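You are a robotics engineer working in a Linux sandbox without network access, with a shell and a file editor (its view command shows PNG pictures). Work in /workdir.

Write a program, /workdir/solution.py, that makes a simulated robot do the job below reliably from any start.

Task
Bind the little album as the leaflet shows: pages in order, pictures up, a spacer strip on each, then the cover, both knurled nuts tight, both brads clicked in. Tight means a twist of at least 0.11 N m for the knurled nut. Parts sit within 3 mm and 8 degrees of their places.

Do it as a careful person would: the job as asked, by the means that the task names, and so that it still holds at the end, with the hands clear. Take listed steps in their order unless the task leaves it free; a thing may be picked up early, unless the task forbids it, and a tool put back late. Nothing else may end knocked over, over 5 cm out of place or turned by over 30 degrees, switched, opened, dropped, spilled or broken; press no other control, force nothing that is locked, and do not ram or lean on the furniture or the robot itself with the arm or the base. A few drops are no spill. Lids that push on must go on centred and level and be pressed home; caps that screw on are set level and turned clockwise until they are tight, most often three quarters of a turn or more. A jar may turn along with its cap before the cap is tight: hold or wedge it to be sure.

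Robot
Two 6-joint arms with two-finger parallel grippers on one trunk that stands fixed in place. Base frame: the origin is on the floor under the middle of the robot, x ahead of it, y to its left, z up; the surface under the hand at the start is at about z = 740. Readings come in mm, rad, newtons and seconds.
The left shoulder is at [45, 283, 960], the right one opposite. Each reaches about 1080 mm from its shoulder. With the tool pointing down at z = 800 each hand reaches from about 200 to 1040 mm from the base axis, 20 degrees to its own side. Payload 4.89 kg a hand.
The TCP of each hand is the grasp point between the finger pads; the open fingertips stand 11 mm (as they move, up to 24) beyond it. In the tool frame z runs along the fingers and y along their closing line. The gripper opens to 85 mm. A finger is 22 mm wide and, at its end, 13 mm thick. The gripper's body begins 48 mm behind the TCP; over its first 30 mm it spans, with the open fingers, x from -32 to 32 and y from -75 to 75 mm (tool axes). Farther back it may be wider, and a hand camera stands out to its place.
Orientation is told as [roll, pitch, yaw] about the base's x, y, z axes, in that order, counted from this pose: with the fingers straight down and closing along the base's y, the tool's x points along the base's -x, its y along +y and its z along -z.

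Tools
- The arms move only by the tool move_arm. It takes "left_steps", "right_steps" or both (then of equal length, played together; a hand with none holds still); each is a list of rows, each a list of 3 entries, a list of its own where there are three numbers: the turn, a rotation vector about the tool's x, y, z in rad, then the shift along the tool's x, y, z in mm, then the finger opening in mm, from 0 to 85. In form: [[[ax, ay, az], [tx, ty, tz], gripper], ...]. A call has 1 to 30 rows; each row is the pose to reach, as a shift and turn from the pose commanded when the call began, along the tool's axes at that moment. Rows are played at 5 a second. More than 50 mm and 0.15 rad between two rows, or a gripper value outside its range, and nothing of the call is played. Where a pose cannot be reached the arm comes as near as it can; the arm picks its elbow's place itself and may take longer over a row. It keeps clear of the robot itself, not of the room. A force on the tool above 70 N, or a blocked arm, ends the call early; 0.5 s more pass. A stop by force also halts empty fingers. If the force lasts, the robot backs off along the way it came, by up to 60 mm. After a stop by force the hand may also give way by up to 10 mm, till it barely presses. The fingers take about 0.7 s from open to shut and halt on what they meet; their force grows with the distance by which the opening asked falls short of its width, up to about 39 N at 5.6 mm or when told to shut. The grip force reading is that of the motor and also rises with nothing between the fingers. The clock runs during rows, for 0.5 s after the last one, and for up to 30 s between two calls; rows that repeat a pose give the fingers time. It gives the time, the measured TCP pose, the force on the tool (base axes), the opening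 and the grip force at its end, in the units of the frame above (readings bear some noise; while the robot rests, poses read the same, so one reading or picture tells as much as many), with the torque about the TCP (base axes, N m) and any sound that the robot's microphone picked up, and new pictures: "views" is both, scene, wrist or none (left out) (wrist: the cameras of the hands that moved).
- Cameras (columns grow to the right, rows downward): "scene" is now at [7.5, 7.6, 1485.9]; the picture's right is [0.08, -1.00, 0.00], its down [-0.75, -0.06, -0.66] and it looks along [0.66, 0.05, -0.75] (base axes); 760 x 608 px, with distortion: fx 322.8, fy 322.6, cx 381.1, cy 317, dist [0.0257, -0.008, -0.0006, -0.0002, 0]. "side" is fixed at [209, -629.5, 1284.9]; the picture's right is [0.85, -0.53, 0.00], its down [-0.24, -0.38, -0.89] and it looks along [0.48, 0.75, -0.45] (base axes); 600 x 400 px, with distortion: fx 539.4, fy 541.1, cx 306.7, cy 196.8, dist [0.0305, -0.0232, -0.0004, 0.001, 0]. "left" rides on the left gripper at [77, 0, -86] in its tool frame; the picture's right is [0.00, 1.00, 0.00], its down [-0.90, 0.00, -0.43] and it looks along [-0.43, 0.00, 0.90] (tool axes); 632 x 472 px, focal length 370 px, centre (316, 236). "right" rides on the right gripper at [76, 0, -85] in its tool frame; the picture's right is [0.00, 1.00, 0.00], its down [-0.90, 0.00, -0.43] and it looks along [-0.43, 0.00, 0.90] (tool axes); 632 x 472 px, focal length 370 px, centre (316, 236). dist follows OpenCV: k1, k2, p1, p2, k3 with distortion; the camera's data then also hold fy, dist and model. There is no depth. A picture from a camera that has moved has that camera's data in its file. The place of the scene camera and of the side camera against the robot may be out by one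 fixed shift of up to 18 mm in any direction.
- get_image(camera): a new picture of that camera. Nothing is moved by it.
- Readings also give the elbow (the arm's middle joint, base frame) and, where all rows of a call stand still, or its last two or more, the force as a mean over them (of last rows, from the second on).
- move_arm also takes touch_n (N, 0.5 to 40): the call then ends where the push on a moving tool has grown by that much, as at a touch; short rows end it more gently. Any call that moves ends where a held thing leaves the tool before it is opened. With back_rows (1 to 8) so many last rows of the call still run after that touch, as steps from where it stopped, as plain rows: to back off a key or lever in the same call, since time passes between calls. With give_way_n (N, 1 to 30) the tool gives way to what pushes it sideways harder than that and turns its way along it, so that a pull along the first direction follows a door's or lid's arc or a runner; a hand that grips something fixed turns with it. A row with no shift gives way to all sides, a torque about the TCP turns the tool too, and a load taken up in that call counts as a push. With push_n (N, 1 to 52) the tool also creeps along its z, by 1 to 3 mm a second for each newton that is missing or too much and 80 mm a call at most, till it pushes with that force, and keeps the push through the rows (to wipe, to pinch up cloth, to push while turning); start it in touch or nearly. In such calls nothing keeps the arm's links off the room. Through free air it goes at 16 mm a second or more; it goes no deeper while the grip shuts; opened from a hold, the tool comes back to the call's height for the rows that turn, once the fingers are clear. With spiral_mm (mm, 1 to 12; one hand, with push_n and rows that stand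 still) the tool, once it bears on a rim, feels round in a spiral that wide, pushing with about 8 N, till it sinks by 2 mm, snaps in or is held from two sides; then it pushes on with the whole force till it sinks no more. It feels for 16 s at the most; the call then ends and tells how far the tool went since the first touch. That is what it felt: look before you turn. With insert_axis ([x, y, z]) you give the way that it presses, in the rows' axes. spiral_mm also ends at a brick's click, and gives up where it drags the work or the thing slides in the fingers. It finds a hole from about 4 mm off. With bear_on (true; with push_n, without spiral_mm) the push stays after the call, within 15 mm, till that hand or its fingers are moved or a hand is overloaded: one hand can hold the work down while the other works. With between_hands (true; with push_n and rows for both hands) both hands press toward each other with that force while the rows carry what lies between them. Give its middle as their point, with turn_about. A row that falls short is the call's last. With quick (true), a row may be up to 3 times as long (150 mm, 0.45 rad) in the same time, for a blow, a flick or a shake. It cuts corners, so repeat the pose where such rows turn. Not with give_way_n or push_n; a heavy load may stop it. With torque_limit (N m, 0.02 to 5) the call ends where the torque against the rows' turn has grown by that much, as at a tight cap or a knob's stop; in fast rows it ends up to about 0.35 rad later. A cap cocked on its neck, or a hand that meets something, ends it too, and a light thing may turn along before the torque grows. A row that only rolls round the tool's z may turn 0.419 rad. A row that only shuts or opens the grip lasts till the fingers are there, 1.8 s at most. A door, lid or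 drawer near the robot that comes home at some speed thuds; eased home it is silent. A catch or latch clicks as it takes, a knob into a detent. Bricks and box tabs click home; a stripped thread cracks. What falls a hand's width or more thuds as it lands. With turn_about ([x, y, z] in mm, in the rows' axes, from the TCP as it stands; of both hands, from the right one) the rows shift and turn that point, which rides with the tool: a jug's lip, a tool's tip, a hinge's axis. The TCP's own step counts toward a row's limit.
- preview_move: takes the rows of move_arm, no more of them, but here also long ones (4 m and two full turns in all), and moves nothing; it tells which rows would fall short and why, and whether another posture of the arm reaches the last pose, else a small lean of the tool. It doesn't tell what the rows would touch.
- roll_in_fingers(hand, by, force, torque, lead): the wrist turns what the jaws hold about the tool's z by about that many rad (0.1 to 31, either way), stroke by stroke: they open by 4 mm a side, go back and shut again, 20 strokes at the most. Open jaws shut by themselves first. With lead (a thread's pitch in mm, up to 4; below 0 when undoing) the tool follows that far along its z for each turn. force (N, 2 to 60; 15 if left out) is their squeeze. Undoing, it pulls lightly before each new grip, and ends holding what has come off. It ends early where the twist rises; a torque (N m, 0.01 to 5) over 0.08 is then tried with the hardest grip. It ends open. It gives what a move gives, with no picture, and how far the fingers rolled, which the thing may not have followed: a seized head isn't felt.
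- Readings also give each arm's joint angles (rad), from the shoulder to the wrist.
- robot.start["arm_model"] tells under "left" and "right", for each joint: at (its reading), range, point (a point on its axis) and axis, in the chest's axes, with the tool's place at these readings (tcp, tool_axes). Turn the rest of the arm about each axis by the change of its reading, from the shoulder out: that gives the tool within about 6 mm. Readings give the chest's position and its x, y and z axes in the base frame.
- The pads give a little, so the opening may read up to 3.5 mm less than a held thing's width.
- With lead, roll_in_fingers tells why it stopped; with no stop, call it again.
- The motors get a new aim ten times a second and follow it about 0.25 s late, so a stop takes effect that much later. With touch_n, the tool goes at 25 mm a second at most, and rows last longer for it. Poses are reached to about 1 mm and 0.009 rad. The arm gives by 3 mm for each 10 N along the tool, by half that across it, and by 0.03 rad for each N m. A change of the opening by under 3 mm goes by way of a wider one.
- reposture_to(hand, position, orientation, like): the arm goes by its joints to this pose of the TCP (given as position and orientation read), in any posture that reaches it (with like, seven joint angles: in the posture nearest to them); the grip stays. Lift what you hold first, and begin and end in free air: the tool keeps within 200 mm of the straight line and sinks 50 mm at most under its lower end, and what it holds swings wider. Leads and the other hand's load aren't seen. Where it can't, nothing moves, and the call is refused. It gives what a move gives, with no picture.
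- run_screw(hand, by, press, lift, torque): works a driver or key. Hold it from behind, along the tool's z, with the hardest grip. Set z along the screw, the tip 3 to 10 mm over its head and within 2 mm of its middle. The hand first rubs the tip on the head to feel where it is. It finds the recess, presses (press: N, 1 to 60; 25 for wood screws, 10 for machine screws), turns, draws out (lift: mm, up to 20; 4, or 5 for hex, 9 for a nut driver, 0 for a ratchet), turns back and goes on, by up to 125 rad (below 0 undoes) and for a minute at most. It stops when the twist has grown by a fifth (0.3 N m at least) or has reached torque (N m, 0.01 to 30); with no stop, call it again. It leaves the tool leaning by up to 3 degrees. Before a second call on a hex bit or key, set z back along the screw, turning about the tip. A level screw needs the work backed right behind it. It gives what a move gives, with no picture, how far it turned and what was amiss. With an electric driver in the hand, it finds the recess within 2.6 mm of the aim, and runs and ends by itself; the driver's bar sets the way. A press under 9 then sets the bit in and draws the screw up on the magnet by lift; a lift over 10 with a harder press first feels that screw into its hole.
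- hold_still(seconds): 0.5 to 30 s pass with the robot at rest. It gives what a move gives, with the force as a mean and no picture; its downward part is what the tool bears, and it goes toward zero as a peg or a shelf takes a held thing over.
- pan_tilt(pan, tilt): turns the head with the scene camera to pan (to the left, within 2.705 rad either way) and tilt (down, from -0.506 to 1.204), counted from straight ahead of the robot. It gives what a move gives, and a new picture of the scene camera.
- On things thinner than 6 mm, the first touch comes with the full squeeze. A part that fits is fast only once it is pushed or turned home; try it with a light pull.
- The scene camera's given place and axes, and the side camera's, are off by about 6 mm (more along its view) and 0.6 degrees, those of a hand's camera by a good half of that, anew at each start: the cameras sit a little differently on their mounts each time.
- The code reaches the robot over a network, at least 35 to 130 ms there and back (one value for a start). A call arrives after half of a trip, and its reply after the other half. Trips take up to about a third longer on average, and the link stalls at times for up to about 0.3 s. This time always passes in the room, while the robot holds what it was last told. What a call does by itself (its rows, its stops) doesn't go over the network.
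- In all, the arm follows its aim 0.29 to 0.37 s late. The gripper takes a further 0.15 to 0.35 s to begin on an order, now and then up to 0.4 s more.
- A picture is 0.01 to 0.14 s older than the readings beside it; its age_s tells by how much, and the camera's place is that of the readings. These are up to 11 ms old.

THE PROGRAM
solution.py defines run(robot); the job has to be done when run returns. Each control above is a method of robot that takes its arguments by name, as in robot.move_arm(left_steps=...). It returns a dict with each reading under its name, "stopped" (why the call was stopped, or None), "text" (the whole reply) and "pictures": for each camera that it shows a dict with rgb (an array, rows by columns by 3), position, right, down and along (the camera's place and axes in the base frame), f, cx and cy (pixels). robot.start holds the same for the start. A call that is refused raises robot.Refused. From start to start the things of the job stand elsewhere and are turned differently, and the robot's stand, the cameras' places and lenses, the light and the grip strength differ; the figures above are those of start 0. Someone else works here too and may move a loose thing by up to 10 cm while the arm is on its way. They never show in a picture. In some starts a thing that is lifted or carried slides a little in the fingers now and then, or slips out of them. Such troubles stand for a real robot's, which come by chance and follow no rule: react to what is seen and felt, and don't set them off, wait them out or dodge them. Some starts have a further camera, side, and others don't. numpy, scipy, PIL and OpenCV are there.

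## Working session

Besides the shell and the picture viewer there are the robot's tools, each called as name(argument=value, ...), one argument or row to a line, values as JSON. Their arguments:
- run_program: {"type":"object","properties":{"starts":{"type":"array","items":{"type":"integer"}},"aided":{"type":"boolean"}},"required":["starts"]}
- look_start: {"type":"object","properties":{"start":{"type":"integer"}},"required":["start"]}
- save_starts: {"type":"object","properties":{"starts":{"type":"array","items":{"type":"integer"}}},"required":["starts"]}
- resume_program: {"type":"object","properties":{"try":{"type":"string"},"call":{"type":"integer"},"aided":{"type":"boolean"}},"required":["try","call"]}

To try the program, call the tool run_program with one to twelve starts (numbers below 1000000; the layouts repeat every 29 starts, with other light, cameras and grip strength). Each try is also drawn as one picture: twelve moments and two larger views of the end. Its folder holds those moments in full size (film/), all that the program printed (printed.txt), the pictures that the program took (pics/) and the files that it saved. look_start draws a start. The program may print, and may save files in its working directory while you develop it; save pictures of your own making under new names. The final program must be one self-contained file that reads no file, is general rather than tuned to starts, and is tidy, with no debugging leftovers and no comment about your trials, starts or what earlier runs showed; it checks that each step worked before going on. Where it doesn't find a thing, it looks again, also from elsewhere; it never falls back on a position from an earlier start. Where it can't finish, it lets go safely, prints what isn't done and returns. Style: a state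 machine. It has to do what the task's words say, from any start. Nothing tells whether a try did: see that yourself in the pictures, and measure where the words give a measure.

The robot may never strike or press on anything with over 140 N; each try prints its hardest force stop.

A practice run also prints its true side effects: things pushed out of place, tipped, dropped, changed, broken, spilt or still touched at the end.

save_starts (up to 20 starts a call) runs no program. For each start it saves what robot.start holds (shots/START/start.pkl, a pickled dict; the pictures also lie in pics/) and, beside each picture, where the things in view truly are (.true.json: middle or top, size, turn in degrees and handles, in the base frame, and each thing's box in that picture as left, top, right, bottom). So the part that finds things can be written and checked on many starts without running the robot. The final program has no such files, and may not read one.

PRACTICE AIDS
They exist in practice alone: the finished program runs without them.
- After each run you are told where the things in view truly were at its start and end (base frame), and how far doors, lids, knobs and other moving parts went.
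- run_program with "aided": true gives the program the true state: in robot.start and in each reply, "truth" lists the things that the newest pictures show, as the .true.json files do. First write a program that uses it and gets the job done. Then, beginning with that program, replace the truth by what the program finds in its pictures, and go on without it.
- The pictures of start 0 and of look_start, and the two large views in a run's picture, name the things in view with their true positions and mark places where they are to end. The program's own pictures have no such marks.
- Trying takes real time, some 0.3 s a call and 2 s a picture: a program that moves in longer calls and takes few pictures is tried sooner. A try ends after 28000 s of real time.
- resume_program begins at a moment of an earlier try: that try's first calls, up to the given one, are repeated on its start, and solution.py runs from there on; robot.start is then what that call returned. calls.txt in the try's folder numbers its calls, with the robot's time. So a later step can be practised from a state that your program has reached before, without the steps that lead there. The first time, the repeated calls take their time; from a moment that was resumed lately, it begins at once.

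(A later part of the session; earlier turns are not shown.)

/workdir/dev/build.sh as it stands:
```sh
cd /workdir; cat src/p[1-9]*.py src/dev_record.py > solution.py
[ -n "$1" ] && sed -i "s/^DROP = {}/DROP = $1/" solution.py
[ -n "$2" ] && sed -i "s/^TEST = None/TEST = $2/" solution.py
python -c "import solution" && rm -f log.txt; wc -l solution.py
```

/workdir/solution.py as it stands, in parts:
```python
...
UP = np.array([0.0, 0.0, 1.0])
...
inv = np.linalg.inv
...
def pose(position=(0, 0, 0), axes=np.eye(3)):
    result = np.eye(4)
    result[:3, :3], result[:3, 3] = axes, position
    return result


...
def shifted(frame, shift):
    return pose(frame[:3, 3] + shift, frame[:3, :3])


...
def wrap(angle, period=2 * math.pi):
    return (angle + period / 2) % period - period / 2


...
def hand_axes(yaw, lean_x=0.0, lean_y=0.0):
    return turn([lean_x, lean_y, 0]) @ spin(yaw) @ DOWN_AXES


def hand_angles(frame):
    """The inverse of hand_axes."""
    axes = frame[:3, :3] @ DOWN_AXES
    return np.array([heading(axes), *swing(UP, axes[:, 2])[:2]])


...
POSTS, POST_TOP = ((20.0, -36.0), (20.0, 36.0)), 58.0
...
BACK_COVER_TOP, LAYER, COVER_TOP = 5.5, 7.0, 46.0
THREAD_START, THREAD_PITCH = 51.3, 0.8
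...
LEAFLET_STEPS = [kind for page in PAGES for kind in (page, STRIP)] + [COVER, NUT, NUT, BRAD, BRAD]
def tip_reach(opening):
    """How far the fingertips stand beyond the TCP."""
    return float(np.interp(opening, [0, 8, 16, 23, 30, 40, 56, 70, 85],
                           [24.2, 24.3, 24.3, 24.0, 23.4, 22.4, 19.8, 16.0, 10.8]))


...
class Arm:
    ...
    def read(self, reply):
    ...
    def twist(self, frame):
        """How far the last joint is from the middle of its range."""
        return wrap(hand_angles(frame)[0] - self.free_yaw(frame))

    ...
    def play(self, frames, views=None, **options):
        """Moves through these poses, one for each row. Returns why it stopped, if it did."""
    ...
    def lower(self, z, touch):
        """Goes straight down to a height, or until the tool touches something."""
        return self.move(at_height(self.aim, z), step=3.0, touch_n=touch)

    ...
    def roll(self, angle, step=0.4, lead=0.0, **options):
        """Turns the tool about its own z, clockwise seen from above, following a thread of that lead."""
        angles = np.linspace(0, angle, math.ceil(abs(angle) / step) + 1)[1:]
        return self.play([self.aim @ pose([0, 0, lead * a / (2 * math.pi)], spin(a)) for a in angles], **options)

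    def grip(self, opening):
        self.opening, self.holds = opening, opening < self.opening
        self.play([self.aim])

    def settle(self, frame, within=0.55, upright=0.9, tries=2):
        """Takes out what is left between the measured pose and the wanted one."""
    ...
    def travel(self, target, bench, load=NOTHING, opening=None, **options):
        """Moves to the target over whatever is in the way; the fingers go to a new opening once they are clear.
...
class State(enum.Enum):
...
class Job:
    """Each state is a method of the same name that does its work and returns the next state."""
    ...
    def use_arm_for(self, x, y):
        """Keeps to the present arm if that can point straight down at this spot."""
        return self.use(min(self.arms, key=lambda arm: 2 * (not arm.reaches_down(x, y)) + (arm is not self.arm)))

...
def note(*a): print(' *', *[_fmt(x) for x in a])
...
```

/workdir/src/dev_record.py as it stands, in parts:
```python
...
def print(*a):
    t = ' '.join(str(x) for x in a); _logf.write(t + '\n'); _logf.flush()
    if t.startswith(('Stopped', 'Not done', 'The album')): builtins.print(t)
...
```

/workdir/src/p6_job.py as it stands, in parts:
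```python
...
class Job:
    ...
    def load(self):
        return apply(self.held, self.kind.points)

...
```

```bash
cd /workdir; grep -n "THREAD\|TIGHTEN" runs/021_start35/log.txt | head; n=$(grep -n "^THREAD" runs/021_start35/log.txt | head -1 | cut -d: -f1); sed -n "$((n-8)),$((n+130))p" runs/021_start35/log.txt | cut -c1-260
```

```text
736:THREAD knurled nut #438
740:TIGHTEN knurled nut #441
888:THREAD knurled nut #541
892:TIGHTEN knurled nut #544
1005:TIGHTEN knurled nut #635
1118:TIGHTEN knurled nut #726
1230:TIGHTEN knurled nut #816
1350:TIGHTEN knurled nut #908
1462:TIGHTEN knurled nut #998
1575:TIGHTEN knurled nut #1089
   #432 t1001 r n2 g34  [542.6, 55.3, 775.7] [0.002, -0.002, 0.037] w 34.9 0.0 F [-0.2, 0.0, 0.3] Tz 0.0 
   #433 t1003 r n1 g14  [542.6, 55.3, 776.5] [0.002, 0.007, 0.037] w 22.2 27.0 F [0.6, -0.2, 2.0] Tz -0.04 
CARRY knurled nut #434
   #434 t1004 r n2 g14  [542.3, 54.9, 799.1] [0.002, 0.007, 0.037] w 21.6 25.1 F [0.3, -0.4, -0.3] Tz 0.01 
   #435 t1006 r n6 g14 {'views': 'wrist'} [701.6, 91.0, 841.2] [-0.004, -0.002, 0.267] w 21.6 25.1 F [0.0, -0.7, 0.2] Tz 0.0 
 * in hand [-0.07  0.14  0.  ] 0.000 0.960 34.271 28.130
   #436 t1007 r n2 g14  [702.6, 91.2, 842.2] [-0.004, -0.002, 0.267] w 21.6 25.5 F [0.0, 0.4, -0.7] Tz 0.01 
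   #437 t1008 r n2 g14  [702.0, 92.0, 842.0] [0.005, 0.003, 0.274] w 21.6 24.5 F [-0.8, 0.0, -0.3] Tz -0.02 
THREAD knurled nut #438
   #438 t1010 r n6 g14 {'touch_n': 4} [702.2, 91.8, 828.0] [0.004, 0.003, 0.274] w 21.6 25.5 F [-0.5, -0.4, -0.7] Tz 0.01 ['stopped in row 6 (right hand): the force on the tool changed by as much as was asked; the commanded pose now l']
   #439 t1012 r n7 g14 {'torque_limit': 0.07} [701.8, 91.7, 827.7] [-0.006, 0.0, -2.339] w 21.6 24.9 F [-0.1, -0.4, 0.3] Tz 0.01 
   #440 t1013 r n1 g30  [701.8, 91.7, 827.7] [-0.006, 0.0, -2.339] w 30.7 0.0 F [-0.7, -0.3, -1.0] Tz 0.03 
TIGHTEN knurled nut #441
   #441 t1017 r n15 g30  [701.6, 91.9, 827.0] [0.0, -0.003, -2.925] w 30.7 0.0 F [0.4, 0.4, -0.5] Tz -0.01 
   #442 t1018 r n2 g30  [701.9, 91.7, 824.0] [0.0, -0.003, -2.929] w 30.7 0.0 F [-0.3, -0.4, 0.0] Tz 0.01 
   #443 t1020 r n1 g14  [701.8, 91.8, 824.0] [0.0, -0.003, -2.92] w 22.3 27.4 F [0.0, -0.1, -0.6] Tz 0.0 
   #444 t1024 r n15 g14 {'torque_limit': 0.07} [702.3, 91.8, 823.3] [0.0, 0.003, -2.337] w 21.5 25.1 F [-0.3, -0.2, -0.1] Tz 0.0 
 * stroke 0.000 0.000 -2.847
   #445 t1026 r n1 g31  [702.2, 91.8, 824.2] [0.0, 0.003, -2.337] w 31.5 0.1 F [-1.0, -0.1, 0.1] Tz 0.02 
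   #446 t1030 r n15 g31  [702.1, 91.8, 823.9] [-0.002, -0.002, -2.921] w 31.5 0.1 F [0.1, 0.0, 0.5] Tz 0.01 
   #447 t1032 r n1 g14  [702.1, 91.9, 823.9] [0.0, -0.002, -2.921] w 22.6 27.5 F [0.1, 0.1, -0.1] Tz 0.0 
   #448 t1036 r n15 g14 {'torque_limit': 0.07} [702.3, 91.2, 823.0] [0.0, 0.0, -2.337] w 22.4 26.9 F [0.2, -0.2, 0.3] Tz 0.02 
 * stroke 0.000 0.020 -2.846
   #449 t1037 r n1 g31  [702.3, 91.2, 823.0] [0.0, 0.0, -2.337] w 31.9 0.1 F [0.6, 0.8, -0.6] Tz 0.01 
   #450 t1041 r n15 g31  [701.9, 91.3, 822.7] [-0.005, -0.002, -2.918] w 31.9 0.1 F [-0.3, -0.6, 0.7] Tz 0.0 
   #451 t1042 r n2 g31  [701.8, 91.4, 824.1] [-0.005, 0.0, -2.922] w 31.9 0.1 F [-0.1, 0.9, 0.1] Tz 0.01 
   #452 t1044 r n1 g14  [701.9, 91.4, 824.2] [0.003, -0.002, -2.922] w 23.3 27.5 F [0.2, 1.1, -0.6] Tz 0.01 
   #453 t1047 r n15 g14 {'torque_limit': 0.07} [701.8, 91.5, 823.4] [0.002, -0.002, -2.344] w 23.3 27.2 F [-0.6, -0.4, 0.2] Tz 0.03 
 * stroke 0.010 0.030 -2.855
   #454 t1049 r n1 g31  [701.8, 91.5, 823.3] [0.002, -0.002, -2.344] w 31.3 0.0 F [-0.1, 0.0, 0.4] Tz -0.01 
   #455 t1052 r n15 g31  [702.1, 91.5, 823.3] [0.002, -0.002, -2.923] w 31.3 0.0 F [0.4, -1.1, 0.3] Tz 0.01 
   #456 t1054 r n1 g14  [702.1, 91.5, 823.3] [0.002, -0.002, -2.923] w 22.3 27.0 F [0.8, 0.3, -0.2] Tz -0.03 
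   #457 t1058 r n15 g14 {'torque_limit': 0.07} [702.0, 91.6, 822.7] [0.002, -0.002, -2.342] w 22.3 27.3 F [1.1, 0.4, 1.0] Tz 0.03 
 * stroke -0.030 0.030 -2.853
   #458 t1059 r n1 g31  [702.0, 91.6, 822.7] [0.002, -0.002, -2.342] w 31.5 0.1 F [0.4, -0.5, -0.5] Tz 0.0 
   #459 t1063 r n15 g31  [701.7, 91.8, 822.6] [0.002, -0.002, -2.923] w 31.5 0.1 F [-0.1, -0.3, -0.2] Tz 0.03 
   #460 t1064 r n2 g31  [701.8, 91.7, 823.6] [0.002, -0.002, -2.927] w 31.5 0.0 F [0.2, 0.5, 0.0] Tz 0.01 
   #461 t1066 r n1 g14  [701.8, 91.6, 823.6] [-0.002, 0.0, -2.927] w 21.4 26.9 F [-0.4, 0.2, -0.2] Tz -0.02 
   #462 t1069 r n15 g14 {'torque_limit': 0.07} [701.9, 91.3, 823.0] [0.0, -0.002, -2.339] w 21.4 27.0 F [0.3, -0.4, -1.1] Tz 0.0 
 * stroke -0.020 0.000 -2.849
   #463 t1071 r n1 g31  [701.9, 91.4, 823.0] [0.0, -0.002, -2.339] w 30.8 0.1 F [0.8, 0.6, 0.5] Tz -0.01 
   #464 t1074 r n15 g31  [701.8, 91.7, 823.1] [-0.003, 0.005, -2.923] w 30.8 0.0 F [0.3, 0.0, 0.1] Tz 0.0 
   #465 t1076 r n1 g14  [701.8, 91.7, 823.2] [-0.003, 0.005, -2.923] w 22.7 22.5 F [0.3, -0.4, 0.7] Tz -0.02 
   #466 t1079 r n15 g14 {'torque_limit': 0.07} [701.8, 91.6, 822.2] [0.0, 0.002, -2.342] w 21.4 26.3 F [-0.2, 0.4, 0.0] Tz 0.01 
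 * stroke -0.020 0.010 -2.852
   #467 t1080 r n1 g31  [701.8, 91.6, 822.2] [0.0, 0.002, -2.342] w 31.1 0.0 F [0.2, -0.3, 0.7] Tz -0.01 
   #468 t1084 r n15 g31  [701.8, 90.7, 822.0] [-0.002, 0.003, -2.923] w 31.1 0.1 F [0.4, -0.9, -0.3] Tz 0.0 
   #469 t1085 r n2 g31  [701.8, 92.0, 823.1] [-0.002, 0.003, -2.927] w 31.1 0.1 F [0.0, -0.1, 0.6] Tz -0.03 
   #470 t1086 r n1 g14  [701.7, 91.8, 824.2] [-0.002, 0.003, -2.927] w 22.7 22.1 F [0.7, -1.1, 0.9] Tz 0.0 
   #471 t1088 r n15 g14 {'torque_limit': 0.07} [701.8, 92.1, 823.8] [-0.002, 0.0, 1.456] w 21.1 26.5 F [0.1, 0.1, 0.3] Tz -0.07 ['stopped in row 6 (right hand): the torque grew by the amount asked; the commanded pose is now the measured one']
 * stroke 0.000 -0.070 0.945
   #472 t1090 r n1 g31  [701.8, 92.1, 823.8] [-0.002, 0.0, 1.457] w 30.5 0.0 F [-0.4, -0.1, -0.2] Tz 0.01 
   #473 t1090 r n1 g31  [701.8, 92.1, 823.8] [0.0, 0.0, 1.513] w 30.5 0.1 F [0.0, 0.6, 0.6] Tz -0.02 
   #474 t1091 r n2 g31  [701.8, 90.9, 823.7] [-0.002, 0.0, 1.513] w 30.5 0.0 F [0.1, 0.2, -0.7] Tz -0.01 
   #475 t1093 r n1 g14  [701.5, 90.9, 823.7] [0.0, 0.0, 1.509] w 21.7 27.4 F [-0.7, -0.4, -0.4] Tz -0.04 
   #476 t1099 r n25 g14 {'torque_limit': 0.17} [701.6, 91.2, 823.7] [-0.002, 0.0, 0.965] w 21.3 26.7 F [0.0, 0.3, 0.6] Tz -0.04 ['stopped in row 10 (right hand): the torque grew by the amount asked; the commanded pose is now the measured on']
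 * stroke -0.040 -0.040 0.455
   #477 t1100 r n1 g31  [701.6, 91.2, 823.7] [-0.002, 0.0, 0.965] w 31.1 0.1 F [-0.4, -0.1, 0.0] Tz 0.02 
CHECK knurled nut #478
   #478 t1101 r n2 g31  [701.6, 91.0, 839.7] [-0.002, -0.002, 0.965] w 31.1 0.1 F [0.7, 0.7, -0.6] Tz -0.01 
   #479 t1103 r n6 g0  [701.5, 91.5, 845.9] [-0.002, -0.002, 1.58] w 0.0 23.1 F [-0.2, -0.2, -0.8] Tz 0.0 
   #480 t1105 r n7 g0 {'touch_n': 3} [702.2, 91.6, 831.5] [-0.002, 0.0, 1.58] w 0.0 22.1 F [0.5, 0.0, 0.5] Tz 0.0 ['stopped in row 7 (right hand): the force on the tool changed by as much as was asked; the commanded pose now l']
   #481 t1106 r n1 g0  [701.8, 91.3, 839.0] [-0.002, -0.002, 1.58] w 0.0 22.4 F [0.8, 0.3, -1.1] Tz -0.01 
   #482 t1107 r n4 g28 {'views': 'wrist'} [698.8, 124.8, 906.6] [-0.002, 0.0, 1.58] w 28.0 0.0 F [0.1, -0.4, 0.3] Tz 0.04 
 * board [ 0.23 -0.29  0.    0.19] 31 1.000
 * check knurled nut 0.100 [0.58 0.38] 0.000 0.986
NEXT_STEP knurled nut #483
FIND knurled nut #483
SURVEY knurled nut #483
   #483 t1110 r n13 g28 {'views': 'wrist'} [556.7, -3.1, 981.6] [0.003, -0.004, 0.009] w 28.0 0.0 F [-0.4, 0.3, -0.3] Tz -0.02 
   #484 t1113 r n8 g28 {'views': 'wrist'} [557.6, -252.8, 982.5] [0.003, -0.004, 0.01] w 28.0 0.1 F [0.1, 0.3, -0.2] Tz 0.02 
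   #485 t1115 r n7 g28 {'views': 'wrist'} [759.8, -251.4, 981.6] [0.003, -0.002, 0.01] w 28.0 0.0 F [-0.2, -0.4, 0.5] Tz -0.02 
   #486 t1117 r n8 g28 {'views': 'wrist'} [757.4, -2.3, 981.7] [0.0, -0.001, 0.011] w 28.0 0.1 F [-0.8, -0.4, -0.1] Tz 0.02 
   #487 t1121 r n13 g28  [484.8, -385.7, 967.7] [0.002, -0.003, 0.009] w 28.0 0.0 F [-0.2, -1.0, 0.2] Tz 0.0 
   #488 t1123 l n7 g28 {'views': 'wrist'} [555.7, 285.3, 988.4] [-0.002, 0.0, 0.003] w 28.0 0.1 F [-0.2, -0.4, 0.0] Tz 0.01 
   #489 t1125 l n7 g28 {'views': 'wrist'} [755.0, 285.2, 988.5] [-0.002, 0.002, 0.004] w 28.0 0.0 F [0.5, -0.6, -0.1] Tz -0.02 
 * survey daisy brad [(1.0, array([-114. ,   51.5])), (0.99, array([-223.5, -148. ]))]
 * survey knurled nut [(0.86, array([-64.5, -47.5]))]
FIND knurled nut #490
   #490 t1132 l n10 g28  [481.9, 493.5, 968.9] [-0.003, -0.002, 0.004] w 28.0 0.2 F [0.0, -0.6, 1.4] Tz 0.0 
   #491 t1135 r n14 g28 {'views': 'wrist'} [656.8, 65.7, 843.4] [0.0, -0.001, 0.011] w 28.0 0.0 F [-0.2, -0.7, -0.6] Tz 0.04 
   #492 t1137 r n4 g28 {'views': 'wrist'} [657.0, -45.7, 843.9] [0.002, -0.001, 0.009] w 28.0 0.1 F [-1.2, -0.3, 0.6] Tz 0.02 
 * seen knurled nut at [-61.7  -47.86   6.  ] yaw 0.83 tilt 0.00 level True agr 0.89
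PLAN knurled nut #493
 * plan right at [-61.7  -47.86  27.12] ang [0.05 0.   0.  ] w 22.3 open 34.3 cost 0.3 -> seat [ 20. -36.  52.] yaw 1.05 tilt 0.00
PICK knurled nut #493
   #493 t1142 r n3 g34 {'views': 'wrist'} [621.3, 6.4, 805.0] [0.002, -0.002, 0.056] w 34.7 0.1 F [-0.1, -0.5, -0.5] Tz -0.02 
 * before [-0.48 -0.12  0.  ] 0.000 0.934
   #494 t1145 r n10 g34 {'touch_n': 3} [621.0, 7.6, 776.8] [0.002, -0.002, 0.056] w 34.7 0.1 F [0.8, -0.6, 0.0] Tz 0.0 
   #495 t1146 r n2 g34  [621.1, 6.5, 776.8] [0.002, -0.002, 0.056] w 34.7 0.1 F [-0.2, 0.2, 0.1] Tz -0.02 
   #496 t1147 r n2 g34  [620.2, 6.3, 775.8] [0.002, -0.002, 0.056] w 34.7 0.1 F [0.5, -0.3, 0.0] Tz 0.0 
   #497 t1148 r n2 g34  [620.0, 7.3, 776.7] [0.002, -0.002, 0.056] w 34.7 0.1 F [-0.1, 0.8, 0.3] Tz 0.0 
   #498 t1149 r n1 g14  [620.1, 7.4, 776.8] [-0.007, -0.001, 0.056] w 22.9 22.2 F [0.7, 0.6, 0.5] Tz -0.01 
CARRY knurled nut #499
   #499 t1151 r n3 g14  [620.3, 7.2, 818.1] [-0.007, -0.001, 0.056] w 22.9 22.4 F [-0.4, 0.0, -0.8] Tz 0.01 
   #500 t1152 r n4 g14 {'views': 'wrist'} [701.8, 19.8, 842.2] [-0.002, -0.003, 0.272] w 13.9 0.1 F [0.1, 1.0, 0.0] Tz 0.02 ['stopped in row 4 (right hand): the held thing left the tool; the commanded pose is now the measured one']
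   #501 t1154 r n1 g30  [701.8, 19.8, 842.2] [-0.002, -0.003, 0.272] w 30.3 0.1 F [0.3, -0.1, -0.2] Tz 0.0 
   #502 t1155 r n3 g30  [702.2, 19.9, 881.3] [-0.002, -0.003, 0.272] w 30.3 0.1 F [0.1, -0.8, -0.4] Tz -0.01 
FIND knurled nut #503
   #503 t1156 r n4 g28 {'views': 'wrist'} [739.5, 78.8, 841.5] [0.0, 0.005, 0.007] w 28.2 0.1 F [1.0, 0.0, 0.2] Tz -0.02 
   #504 t1158 r n4 g28 {'views': 'wrist'} [740.6, -32.2, 842.0] [-0.002, 0.002, 0.009] w 28.2 0.0 F [1.0, -0.3, -0.2] Tz 0.03 
FIND knurled nut #505
SURVEY knurled nut #505
   #505 t1161 r n9 g28 {'views': 'wrist'} [513.6, 58.2, 981.6] [0.002, 0.0, 0.709] w 28.2 0.0 F [0.3, -0.5, 0.6] Tz 0.01 
   #506 t1163 r n8 g28 {'views': 'wrist'} [516.2, -190.8, 982.2] [0.002, -0.002, 0.709] w 28.2 0.1 F [0.0, 0.6, 0.0] Tz -0.01 
   #507 t1165 r n6 g28 {'views': 'wrist'} [716.4, -189.2, 983.5] [0.002, 0.0, 0.709] w 28.2 0.1 F [-0.6, -0.1, -0.5] Tz 0.01 
   #508 t1168 r n8 g28 {'views': 'wrist'} [712.9, 61.3, 980.9] [0.002, 0.0, 0.709] w 28.2 0.0 F [0.1, 0.2, -0.6] Tz 0.0 
   #509 t1171 r n14 g28  [485.0, -386.0, 968.5] [0.0, 0.002, 0.007] w 28.2 0.1 F [0.5, 0.4, -0.6] Tz -0.01 
   #510 t1173 l n7 g28 {'views': 'wrist'} [514.4, 346.4, 988.5] [0.0, 0.003, 0.702] w 28.0 0.1 F [0.0, -0.1, 0.3] Tz 0.01 
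   #511 t1175 l n6 g28 {'views': 'wrist'} [714.1, 347.3, 988.1] [0.0, 0.005, 0.7] w 28.0 0.1 F [0.3, -0.5, 0.0] Tz -0.02 
 * survey daisy brad [(1.0, array([-114.,   50.])), (1.0, array([-225. , -152.5]))]
 * survey knurled nut []
FIND knurled nut #512
SURVEY knurled nut #512
   #512 t1182 l n12 g28 {'views': 'wrist'} [595.9, 222.7, 988.7] [-0.002, -0.003, -0.7] w 28.0 0.2 F [-0.3, -0.5, -0.7] Tz 0.01 
   #513 t1183 l n6 g28 {'views': 'wrist'} [795.3, 224.0, 987.2] [-0.002, -0.002, -0.7] w 28.0 0.1 F [-0.4, -0.2, -0.2] Tz -0.01 
   #514 t1186 l n12 g28  [480.7, 494.1, 967.7] [-0.003, -0.002, 0.004] w 28.0 0.0 F [0.7, -0.4, 0.3] Tz 0.04 
   #515 t1189 r n10 g28 {'views': 'wrist'} [598.4, -66.9, 981.1] [-0.004, 0.002, -0.691] w 28.2 0.0 F [0.3, -0.1, 0.1] Tz 0.0 
   #516 t1191 r n8 g28 {'views': 'wrist'} [601.0, -317.4, 982.2] [-0.002, 0.002, -0.691] w 28.2 0.0 F [0.3, -0.2, -0.3] Tz -0.01 
   #517 t1194 r n7 g28 {'views': 'wrist'} [800.1, -314.1, 981.3] [-0.004, 0.002, -0.691] w 28.2 0.1 F [-0.3, -0.7, 0.4] Tz 0.01 
   #518 t1196 r n8 g28 {'views': 'wrist'} [798.6, -65.3, 981.6] [-0.004, 0.002, -0.691] w 28.2 0.1 F [-0.3, -1.1, -0.9] Tz 0.02 
 * survey daisy brad [(1.0, array([-112.5,   51.5])), (0.99, array([-223.5, -148. ]))]
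 * survey knurled nut [(0.88, array([-52.5, -43. ]))]
FIND knurled nut #519
   #519 t1203 r n7 g28 {'views': 'wrist'} [667.4, 69.6, 844.2] [-0.002, 0.0, 0.011] w 28.2 0.1 F [-0.8, 0.5, -0.4] Tz -0.02 
   #520 t1204 r n4 g28 {'views': 'wrist'} [668.1, -40.9, 843.0] [0.0, 0.0, 0.009] w 28.2 0.1 F [0.4, -0.6, -1.1] Tz 0.03 
 * seen knurled nut at [-52.38 -45.36   6.  ] yaw 0.00 tilt 0.00 level True agr 0.91
PLAN knurled nut #521
 * plan right at [-52.38 -45.36  27.11] ang [0. 0. 0.] w 22.4 open 34.4 cost 0.3 -> seat [ 20. -36.  52.] yaw 0.00 tilt 0.00
PICK knurled nut #521
   #521 t1208 r n5 g34 {'views': 'wrist'} [629.9, 9.0, 826.6] [0.0, 0.0, 0.009] w 34.7 0.0 F [-0.6, 0.6, -0.6] Tz -0.03 
 * before [-0.59  0.23  0.  ] 0.000 0.944
   #522 t1213 r n17 g34 {'touch_n': 3} [630.2, 8.9, 776.0] [-0.002, 0.0, 0.009] w 34.7 0.2 F [0.7, -0.7, -0.2] Tz 0.01 
   #523 t1215 r n1 g14  [630.3, 8.9, 776.3] [-0.002, 0.0, 0.009] w 21.7 27.2 F [0.0, -0.1, -0.4] Tz 0.0 
CARRY knurled nut #524
   #524 t1216 r n4 g14  [630.3, 8.7, 830.4] [-0.002, 0.0, 0.009] w 21.7 27.5 F [0.4, 0.3, -0.4] Tz 0.02 
   #525 t1218 r n4 g36 {'views': 'wrist'} [702.0, 18.6, 841.2] [-0.002, 0.002, 0.009] w 36.8 0.1 F [0.5, -0.5, -0.2] Tz 0.0 ['forced: the held thing left the tool']
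   #526 t1220 r n1 g30  [701.9, 18.7, 841.3] [-0.002, 0.002, 0.009] w 30.6 0.0 F [-0.1, 0.5, 0.3] Tz 0.03 
   #527 t1221 r n3 g30  [702.7, 18.7, 882.6] [-0.002, 0.0, 0.009] w 30.6 0.1 F [0.7, -0.6, 0.5] Tz -0.01 
```

```bash
cd /workdir; sed -n "866,1010p" runs/021_start35/log.txt | cut -c1-230 | awk 'NR<50 || /stroke|^[A-Z]| \* /'; cat runs/021_start35/printed.txt | tail -40
```

```text
   #527 t1221 r n3 g30  [702.7, 18.7, 882.6] [-0.002, 0.0, 0.009] w 30.6 0.1 F [0.7, -0.6, 0.5] Tz -0.01 
FIND knurled nut #528
   #528 t1223 r n3 g28 {'views': 'wrist'} [739.7, 77.3, 842.2] [0.003, 0.0, 0.009] w 28.3 0.1 F [-0.5, 0.8, -0.5] Tz 0.0 
   #529 t1224 r n4 g28 {'views': 'wrist'} [740.2, -31.8, 841.9] [0.003, 0.0, 0.009] w 28.3 0.1 F [0.3, 0.0, 0.7] Tz -0.02 
   #530 t1226 r n5 g28 {'views': 'wrist'} [711.8, 72.2, 895.6] [0.001, 0.0, 0.009] w 28.3 0.1 F [-0.2, 0.8, 0.4] Tz -0.02 
   #531 t1228 r n4 g28 {'views': 'wrist'} [712.1, -38.8, 895.0] [0.003, 0.0, 0.009] w 28.3 0.1 F [0.0, 0.7, 0.1] Tz 0.0 
 * seen knurled nut at [ -7.73 -39.59  52.3 ] yaw 0.00 tilt 0.00 level True agr 0.88
PLAN knurled nut #532
 * plan right at [ -7.73 -39.59  73.41] ang [0. 0. 0.] w 22.4 open 34.4 cost 0.4 -> seat [ 20. -36.  52.] yaw 0.00 tilt 0.00
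PICK knurled nut #532
   #532 t1233 r n3 g34 {'views': 'wrist'} [675.3, 14.6, 850.7] [0.001, 0.0, 0.009] w 34.4 0.1 F [0.3, -0.2, -0.2] Tz 0.02 
 * before [0.48 0.36 0.  ] 0.000 0.886
   #533 t1235 r n2 g34  [675.0, 15.9, 850.9] [0.003, 0.0, 0.009] w 34.4 0.0 F [0.6, 0.9, -0.3] Tz -0.03 
   #534 t1237 r n10 g34 {'touch_n': 3} [674.8, 16.7, 821.9] [0.003, 0.0, 0.009] w 34.4 0.1 F [0.6, 0.6, -0.1] Tz -0.01 
   #535 t1238 r n2 g34  [674.6, 15.7, 823.1] [0.003, 0.0, 0.009] w 34.4 0.2 F [-0.4, 0.7, 0.8] Tz 0.01 
   #536 t1239 r n2 g34  [674.7, 15.9, 823.1] [-0.005, 0.0, 0.008] w 34.4 0.1 F [0.1, -0.5, -0.2] Tz 0.0 
   #537 t1240 r n2 g34  [674.6, 15.6, 822.0] [-0.005, 0.0, 0.008] w 34.4 0.1 F [0.1, 0.7, 0.2] Tz 0.0 
   #538 t1242 r n1 g14  [674.6, 15.5, 822.0] [0.003, 0.002, 0.009] w 21.4 27.4 F [-0.7, -1.5, 0.2] Tz 0.03 
CARRY knurled nut #539
   #539 t1243 r n2 g14  [674.5, 15.8, 841.7] [0.003, 0.0, 0.009] w 21.4 27.4 F [-0.4, -0.1, -1.5] Tz 0.04 
   #540 t1244 r n2 g14 {'views': 'wrist'} [702.2, 19.0, 841.0] [0.003, 0.002, 0.009] w 21.4 27.5 F [0.0, 0.1, -0.4] Tz 0.05 
 * in hand [1.05 0.27 0.  ] 0.000 0.855 324.227 267.972
THREAD knurled nut #541
   #541 t1246 r n6 g14 {'touch_n': 4} [702.7, 19.3, 824.7] [0.003, 0.002, 0.009] w 21.4 26.8 F [0.0, 0.0, -0.4] Tz 0.01 
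   #542 t1248 r n7 g14 {'torque_limit': 0.07} [702.8, 19.1, 824.4] [0.0, 0.0, -2.422] w 21.4 27.3 F [0.6, -0.8, -0.2] Tz -0.01 
   #543 t1250 r n1 g30  [702.8, 19.1, 824.4] [0.0, 0.0, -2.422] w 31.0 0.0 F [-0.1, -0.4, -0.2] Tz -0.03 
TIGHTEN knurled nut #544
   #544 t1253 r n15 g30  [703.1, 19.1, 824.9] [0.002, -0.002, -3.007] w 31.0 0.0 F [0.0, 1.1, 0.5] Tz -0.01 
   #545 t1254 r n2 g30  [702.0, 19.0, 823.9] [0.0, -0.002, -3.011] w 31.0 0.0 F [0.1, 0.3, 0.4] Tz 0.0 
   #546 t1256 r n1 g14  [702.0, 19.0, 823.9] [0.0, -0.002, -3.002] w 22.6 22.3 F [-1.0, 1.1, -0.7] Tz 0.01 
   #547 t1259 r n15 g14 {'torque_limit': 0.07} [701.7, 19.2, 823.9] [-0.002, 0.002, -2.417] w 21.2 24.8 F [0.2, -0.3, -0.2] Tz 0.02 
 * stroke 0.010 0.020 -2.844
   #548 t1261 r n1 g31  [701.7, 19.2, 823.9] [-0.002, 0.002, -2.417] w 30.9 0.0 F [-1.1, 0.1, 0.3] Tz 0.0 
   #549 t1264 r n15 g31  [701.9, 19.4, 823.0] [0.0, 0.002, -2.998] w 30.9 0.1 F [0.7, 0.9, 0.7] Tz -0.01 
   #550 t1266 r n1 g14  [701.9, 19.5, 823.2] [0.0, 0.002, -3.007] w 22.3 27.3 F [0.2, 0.9, -0.2] Tz -0.01 
   #551 t1270 r n15 g14 {'torque_limit': 0.07} [701.7, 19.8, 823.2] [0.004, 0.0, -2.421] w 21.2 25.2 F [0.0, -0.2, 0.2] Tz -0.03 
 * stroke -0.010 -0.030 -2.851
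   #552 t1271 r n1 g31  [701.7, 19.7, 823.2] [0.004, 0.0, -2.419] w 31.1 0.0 F [0.3, 0.4, 0.3] Tz -0.02 
   #553 t1275 r n15 g31  [701.6, 19.8, 822.8] [0.0, 0.002, -3.004] w 31.1 0.1 F [-0.4, 0.8, 0.5] Tz -0.01 
   #554 t1276 r n2 g31  [702.9, 20.0, 823.8] [0.0, 0.002, -3.007] w 31.1 0.2 F [-0.5, 0.4, 0.6] Tz 0.0 
   #555 t1277 r n2 g31  [701.8, 18.6, 823.0] [0.0, 0.002, -3.007] w 31.1 0.1 F [0.1, 0.1, 0.2] Tz 0.04 
   #556 t1279 r n1 g14  [701.8, 18.6, 823.0] [0.0, 0.002, -3.007] w 22.3 27.8 F [-0.9, 0.3, 0.5] Tz -0.04 
   #557 t1282 r n15 g14 {'torque_limit': 0.07} [702.0, 18.5, 823.0] [0.0, 0.0, -2.424] w 21.3 25.3 F [-0.8, 0.3, -0.3] Tz 0.03 
 * stroke -0.040 0.030 -2.851
   #558 t1284 r n1 g31  [702.0, 18.5, 823.0] [0.0, 0.0, -2.423] w 30.9 0.0 F [0.1, 0.4, 0.5] Tz -0.03 
   #559 t1288 r n15 g31  [702.1, 18.5, 822.5] [0.0, -0.001, -3.005] w 30.9 0.1 F [0.0, 0.3, -0.3] Tz -0.02 
   #560 t1288 r n2 g31  [702.0, 19.7, 823.4] [0.0, -0.002, -3.009] w 30.9 0.1 F [-0.2, 1.0, 0.5] Tz 0.02 
   #561 t1290 r n1 g14  [702.1, 19.6, 823.5] [0.0, -0.002, -3.009] w 22.2 27.6 F [-0.2, -1.4, -1.0] Tz 0.02 
   #562 t1294 r n15 g14 {'torque_limit': 0.07} [702.0, 20.0, 823.4] [0.002, 0.003, -2.424] w 21.7 24.9 F [-0.2, 0.7, 0.1] Tz -0.01 
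 * stroke 0.020 -0.010 -2.853
 * stroke 0.030 0.010 -2.854
 * stroke 0.000 0.000 -2.848
 * stroke -0.020 0.030 -2.851
 * stroke 0.000 -0.020 -2.852
 * stroke -0.030 0.030 -2.849
 * stroke 0.000 0.030 -2.852
 * stroke 0.020 -0.020 -2.851
 * stroke 0.000 0.010 -2.853
 * stroke 0.050 0.000 -2.851
 * stroke 0.000 -0.010 -2.845
 * stroke 0.010 -0.020 -2.850
 * stroke -0.010 0.030 -2.850
 * stroke -0.010 0.010 -2.850
 * stroke 0.010 -0.020 -2.849
FIND knurled nut #632
 * seen knurled nut at [ 20.45 -36.31  50.2 ] yaw 0.70 tilt 0.19 level False agr 0.94
PLAN knurled nut #635
TIGHTEN knurled nut #635
Stopped in PLAN: the knurled nut could not be put in its place
Not done: knurled nut, daisy brad, daisy brad
```

```bash
cd /workdir; ls runs/021_start35; cat > tmp/t20.py <<'E'
import pickle,glob,sys
calls=[]
for f in sorted(glob.glob('runs/%s/calls*.pkl'%sys.argv[1])): calls+=pickle.load(open(f,'rb'))
for n in map(int,sys.argv[3:]):
    r=calls[n][2]
    for t in r.get('truth') or []:
        if sys.argv[2] in t['name']: print(n,t)
E
python tmp/t20.py 021_start35 nut 0 435 482 492 493 520 521 531 532 540 633 634; cat runs/021_start35/*.json 2>/dev/null | head -50
```

```text
calls.txt
calls0.pkl
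calls1.pkl
calls2.pkl
calls3.pkl
calls4.pkl
calls5.pkl
calls6.pkl
calls7.pkl
film
film.png
frames.pkl
log.txt
pics
printed.txt
solution.py
0 {'name': 'knurled nut', 'centre': [543.0, 55.0, 755.0], 'size': [23.0, 23.0, 12.0], 'yaw': -165.0, 'tilt': 0, 'foot_top_z': [749.0, 761.0]}
0 {'name': 'knurled nut', 'centre': [615.0, -14.0, 755.0], 'size': [23.0, 23.0, 12.0], 'yaw': 116.0, 'tilt': 0, 'foot_top_z': [749.0, 761.0]}
435 {'name': 'knurled nut', 'centre': [702.0, 91.0, 820.0], 'size': [23.0, 23.0, 12.0], 'yaw': -140.0, 'tilt': 1, 'foot_top_z': [813.0, 826.0]}
435 {'name': 'knurled nut', 'centre': [621.0, 7.0, 755.0], 'size': [23.0, 23.0, 12.0], 'yaw': 42.0, 'tilt': 180, 'foot_top_z': [749.0, 761.0]}
482 {'name': 'knurled nut', 'centre': [702.0, 92.0, 802.0], 'size': [23.0, 23.0, 12.0], 'yaw': 168.0, 'tilt': 0, 'foot_top_z': [796.0, 808.0]}
482 {'name': 'knurled nut', 'centre': [621.0, 7.0, 755.0], 'size': [23.0, 23.0, 12.0], 'yaw': 42.0, 'tilt': 180, 'foot_top_z': [749.0, 761.0]}
492 {'name': 'knurled nut', 'centre': [702.0, 92.0, 802.0], 'size': [23.0, 23.0, 12.0], 'yaw': 168.0, 'tilt': 0, 'foot_top_z': [796.0, 808.0]}
492 {'name': 'knurled nut', 'centre': [621.0, 7.0, 755.0], 'size': [23.0, 23.0, 12.0], 'yaw': 42.0, 'tilt': 180, 'foot_top_z': [749.0, 761.0]}
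493 {'name': 'knurled nut', 'centre': [702.0, 92.0, 802.0], 'size': [23.0, 23.0, 12.0], 'yaw': 168.0, 'tilt': 0, 'foot_top_z': [796.0, 808.0]}
493 {'name': 'knurled nut', 'centre': [621.0, 7.0, 755.0], 'size': [23.0, 23.0, 12.0], 'yaw': 42.0, 'tilt': 180, 'foot_top_z': [749.0, 761.0]}
520 {'name': 'knurled nut', 'centre': [702.0, 92.0, 802.0], 'size': [23.0, 23.0, 12.0], 'yaw': 168.0, 'tilt': 0, 'foot_top_z': [796.0, 808.0]}
520 {'name': 'knurled nut', 'centre': [630.0, 9.0, 755.0], 'size': [23.0, 23.0, 12.0], 'yaw': 31.0, 'tilt': 180, 'foot_top_z': [749.0, 761.0]}
521 {'name': 'knurled nut', 'centre': [702.0, 92.0, 802.0], 'size': [23.0, 23.0, 12.0], 'yaw': 168.0, 'tilt': 0, 'foot_top_z': [796.0, 808.0]}
521 {'name': 'knurled nut', 'centre': [630.0, 9.0, 755.0], 'size': [23.0, 23.0, 12.0], 'yaw': 31.0, 'tilt': 180, 'foot_top_z': [749.0, 761.0]}
531 {'name': 'knurled nut', 'centre': [702.0, 92.0, 802.0], 'size': [23.0, 23.0, 12.0], 'yaw': 168.0, 'tilt': 0, 'foot_top_z': [796.0, 808.0]}
531 {'name': 'knurled nut', 'centre': [675.0, 15.0, 802.0], 'size': [23.0, 23.0, 12.0], 'yaw': 17.0, 'tilt': 180, 'foot_top_z': [796.0, 808.0]}
532 {'name': 'knurled nut', 'centre': [702.0, 92.0, 802.0], 'size': [23.0, 23.0, 12.0], 'yaw': 168.0, 'tilt': 0, 'foot_top_z': [796.0, 808.0]}
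532 {'name': 'knurled nut', 'centre': [675.0, 15.0, 802.0], 'size': [23.0, 23.0, 12.0], 'yaw': 17.0, 'tilt': 180, 'foot_top_z': [796.0, 808.0]}
540 {'name': 'knurled nut', 'centre': [702.0, 92.0, 802.0], 'size': [23.0, 23.0, 12.0], 'yaw': 168.0, 'tilt': 0, 'foot_top_z': [796.0, 808.0]}
540 {'name': 'knurled nut', 'centre': [702.0, 19.0, 821.0], 'size': [23.0, 23.0, 12.0], 'yaw': 24.0, 'tilt': 179, 'foot_top_z': [815.0, 827.0]}
633 {'name': 'knurled nut', 'centre': [702.0, 92.0, 802.0], 'size': [23.0, 23.0, 12.0], 'yaw': 168.0, 'tilt': 0, 'foot_top_z': [795.0, 808.0]}
633 {'name': 'knurled nut', 'centre': [703.0, 20.0, 802.0], 'size': [23.0, 23.0, 12.0], 'yaw': -70.0, 'tilt': 180, 'foot_top_z': [796.0, 808.0]}
634 {'name': 'knurled nut', 'centre': [702.0, 92.0, 802.0], 'size': [23.0, 23.0, 12.0], 'yaw': 168.0, 'tilt': 0, 'foot_top_z': [795.0, 808.0]}
634 {'name': 'knurled nut', 'centre': [703.0, 20.0, 802.0], 'size': [23.0, 23.0, 12.0], 'yaw': -70.0, 'tilt': 180, 'foot_top_z': [796.0, 808.0]}
```

```bash
cd /workdir; cat > dev/exp_ladder.py <<'E'

LEAFLET_STEPS[:] = LEAFLET_STEPS[:-2]
def _exp(self):
    for k, (x, y) in enumerate(POSTS):
        post = pose([x, y, COVER_TOP + 4.5 + tip_reach(22)], hand_axes(0)); arm = self.use_arm_for(x, y)
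        arm.travel(shifted(post, 20 * UP), self.bench, opening=31.0); arm.lower(post[2, 3], touch=3); arm.settle(post)
        def truth():
            arm.play([arm.aim], views='wrist')
            return [(t.get('yaw'), t['centre'][2]) for t in arm.reply.get('truth') or [] if t['name'] == 'front cover' or t['name'] == 'knurled nut' and abs((inv(arm.board) @ [*t['centre'], 1])[1] - y) < 5]
        def mean(n=6):
            v = []
            for _ in range(n): arm.play([arm.aim]); v.append(arm.torque[2])
            return np.round(v, 2)
        def said(r):
            return [l for l in r['text'].split('\n') if not l.startswith(('left', 'right', 'chest', 'head', 'truth', 'time'))]
        note('measure start', truth(), mean())
        if k == 1:
            for tq in (0.11, 0.13, 0.18):
                r = self.robot.roll_in_fingers(hand=arm.side, by=3.0, force=39, torque=tq, lead=0.8); arm.read(r); arm.aim = arm.tcp.copy(); arm.opening = 31.0
                note('measure roll', tq, said(r), truth())
        for limit in (0.05, 0.08, 0.11, 0.14, 0.17, 0.2, 0.24, 0.28, 0.33, 0.4, 0.5, 0.6):
            if arm.twist(arm.aim) < -1.2: arm.roll(-math.pi)
            arm.settle(pose(post[:3, 3], hand_axes(hand_angles(arm.aim)[0])), within=0.7)
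            arm.grip(0.0); w0 = arm.width; a0 = hand_angles(arm.tcp)[0]
            st = arm.roll(1.2, step=0.04, lead=THREAD_PITCH, torque_limit=limit); t1 = arm.torque[2]; w1 = arm.width; g = arm.grip_force
            a1 = hand_angles(arm.tcp)[0]; heard = [l for l in said(arm.reply) if 'torque grew' not in l]
            m = mean(2); arm.grip(31.0)
            note('measure', limit, 'hand turned %.0f' % math.degrees(wrap(a0 - a1)), 'w', w0, w1, 'g', g, 'T', t1, m, st[:20], heard, truth())
    return State.END
Job.finish = _exp
E
sh dev/build.sh; cat dev/exp_ladder.py >> solution.py; python -c "import solution"
```

```text
1693 solution.py
```

run_program(
  starts=[42,35,39],
  aided=true,
)

```text
start 42: the program ran to its end; ended at 1103 s after 533 calls; force stops 0; side effects: none; picture: runs/023_start42/film.png
truly, at the start (base frame, mm): red page middle [701.0, 400.0, 761.0], turned -90.0 degrees; spacer strip middle [556.0, -9.0, 751.0], turned -73.0 degrees; yellow page middle [598.0, 257.0, 761.0], turned -90.0 degrees; spacer strip middle [609.0, -233.0, 751.0], turned -109.0 degrees; blue page middle [804.0, 257.0, 761.0], turned -90.0 degrees; spacer strip middle [722.0, -76.0, 751.0], turned 178.0 degrees; green page middle [598.0, 400.0, 761.0], turned -90.0 degrees; spacer strip middle [826.0, -209.0, 751.0], turned -98.0 degrees; purple page middle [701.0, 257.0, 761.0], turned -90.0 degrees; spacer strip middle [727.0, -294.0, 747.0], turned -51.0 degrees; front cover middle [804.0, 400.0, 761.0], turned -90.0 degrees; knurled nut middle [665.0, 47.0, 755.0], turned 135.0 degrees; knurled nut middle [582.0, -316.0, 746.0], turned -178.0 degrees; daisy brad middle [850.0, 103.0, 757.0], turned -144.0 degrees; daisy brad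 middle [613.0, 62.0, 757.0], turned -124.0 degrees; album project board middle [693.0, 105.0, 750.0], turned -90.0 degrees
truly, at the end (base frame, mm): red page middle [733.0, 106.0, 758.0], turned -91.0 degrees; spacer strip middle [753.0, 105.0, 767.0], turned -91.0 degrees; yellow page middle [733.0, 106.0, 765.0], turned -92.0 degrees; spacer strip middle [753.0, 104.0, 781.0], turned -91.0 degrees; blue page middle [733.0, 105.0, 772.0], turned -91.0 degrees; spacer strip middle [753.0, 105.0, 760.0], turned -92.0 degrees; green page middle [733.0, 105.0, 779.0], turned -91.0 degrees; spacer strip middle [752.0, 104.0, 774.0], turned -91.0 degrees; purple page middle [733.0, 106.0, 786.0], turned -91.0 degrees; spacer strip middle [753.0, 106.0, 787.0], turned 89.0 degrees; front cover middle [733.0, 106.0, 792.0], turned -91.0 degrees; knurled nut middle [752.0, 69.0, 801.0], turned -17.0 degrees; knurled nut middle [753.0, 141.0, 801.0], turned 51.0 degrees; daisy brad middle [850.0, 103.0, 757.0], turned -144.0 degrees; daisy brad middle [613.0, 62.0, 757.0], turned -124.0 degrees; back cover middle [733.0, 105.0, 778.0], turned -91.0 degrees

start 35: the program ran to its end; ended at 1142 s after 552 calls; force stops 0; side effects: none; picture: runs/023_start35/film.png
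truly, at the start (base frame, mm): red page middle [651.0, 350.0, 761.0], turned -90.0 degrees; spacer strip middle [685.0, -187.0, 751.0], turned -1.0 degrees; yellow page middle [548.0, 207.0, 761.0], turned -90.0 degrees; spacer strip middle [648.0, -95.0, 751.0], turned 160.0 degrees; blue page middle [754.0, 207.0, 761.0], turned -90.0 degrees; spacer strip middle [507.0, -232.0, 751.0], turned 54.0 degrees; green page middle [548.0, 350.0, 761.0], turned -90.0 degrees; spacer strip middle [753.0, -267.0, 751.0], turned -85.0 degrees; purple page middle [651.0, 207.0, 761.0], turned -90.0 degrees; spacer strip middle [731.0, -164.0, 751.0], turned 167.0 degrees; front cover middle [754.0, 350.0, 761.0], turned -90.0 degrees; knurled nut middle [543.0, 55.0, 755.0], turned -165.0 degrees; knurled nut middle [615.0, -14.0, 755.0], turned 116.0 degrees; daisy brad middle [570.0, 105.0, 757.0], turned -70.0 degrees; daisy brad middle [460.0, -94.0, 748.0], turned -95.0 degrees; album project board middle [643.0, 55.0, 750.0], turned -90.0 degrees
truly, at the end (base frame, mm): red page middle [681.0, 58.0, 758.0], turned -90.0 degrees; spacer strip middle [701.0, 56.0, 774.0], turned 90.0 degrees; yellow page middle [682.0, 58.0, 765.0], turned -90.0 degrees; spacer strip middle [701.0, 57.0, 760.0], turned 89.0 degrees; blue page middle [682.0, 57.0, 772.0], turned -90.0 degrees; spacer strip middle [702.0, 57.0, 787.0], turned 90.0 degrees; green page middle [681.0, 57.0, 779.0], turned -91.0 degrees; spacer strip middle [701.0, 57.0, 781.0], turned -90.0 degrees; purple page middle [682.0, 58.0, 786.0], turned -91.0 degrees; spacer strip middle [701.0, 57.0, 767.0], turned -91.0 degrees; front cover middle [682.0, 57.0, 792.0], turned -91.0 degrees; knurled nut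 middle [702.0, 93.0, 801.0], turned 88.0 degrees; knurled nut middle [701.0, 21.0, 801.0], turned 22.0 degrees; daisy brad middle [569.0, 107.0, 757.0], turned -70.0 degrees; daisy brad middle [460.0, -94.0, 748.0], turned -95.0 degrees; back cover middle [681.0, 57.0, 778.0], turned -90.0 degrees

start 39: the program ran to its end; ended at 1317 s after 621 calls; force stops 0; side effects: none; picture: runs/023_start39/film.png
truly, at the start (base frame, mm): red page middle [701.0, 300.0, 761.0], turned -90.0 degrees; spacer strip middle [553.0, -330.0, 751.0], turned -109.0 degrees; yellow page middle [598.0, 157.0, 761.0], turned -90.0 degrees; spacer strip middle [844.0, -263.0, 751.0], turned 31.0 degrees; blue page middle [804.0, 157.0, 761.0], turned -90.0 degrees; spacer strip middle [727.0, -376.0, 749.0], turned 87.0 degrees; green page middle [598.0, 300.0, 761.0], turned -90.0 degrees; spacer strip middle [829.0, -352.0, 751.0], turned -42.0 degrees; purple page middle [701.0, 157.0, 761.0], turned -90.0 degrees; spacer strip middle [756.0, -302.0, 751.0], turned -90.0 degrees; front cover middle [804.0, 300.0, 761.0], turned -90.0 degrees; knurled nut middle [547.0, 11.0, 755.0], turned -26.0 degrees; knurled nut middle [650.0, -373.0, 746.0], turned 23.0 degrees; daisy brad middle [856.0, -71.0, 757.0], turned -10.0 degrees; daisy brad middle [533.0, -172.0, 757.0], turned 79.0 degrees; album project board middle [693.0, 5.0, 750.0], turned -90.0 degrees
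truly, at the end (base frame, mm): red page middle [730.0, 3.0, 758.0], turned -90.0 degrees; spacer strip middle [751.0, 3.0, 781.0], turned -90.0 degrees; yellow page middle [731.0, 3.0, 765.0], turned -90.0 degrees; spacer strip middle [750.0, 4.0, 760.0], turned 90.0 degrees; blue page middle [730.0, 4.0, 772.0], turned -90.0 degrees; spacer strip middle [750.0, 3.0, 774.0], turned 90.0 degrees; green page middle [730.0, 3.0, 779.0], turned -90.0 degrees; spacer strip middle [750.0, 3.0, 788.0], turned -91.0 degrees; purple page middle [731.0, 4.0, 786.0], turned -90.0 degrees; spacer strip middle [750.0, 3.0, 767.0], turned -90.0 degrees; front cover middle [731.0, 4.0, 792.0], turned -90.0 degrees; knurled nut middle [751.0, 39.0, 801.0], turned -138.0 degrees; knurled nut middle [750.0, -33.0, 801.0], turned -38.0 degrees; daisy brad middle [854.0, -74.0, 757.0], turned -10.0 degrees; daisy brad middle [531.0, -174.0, 757.0], turned 78.0 degrees; back cover middle [730.0, 3.0, 778.0], turned -90.0 degrees
```

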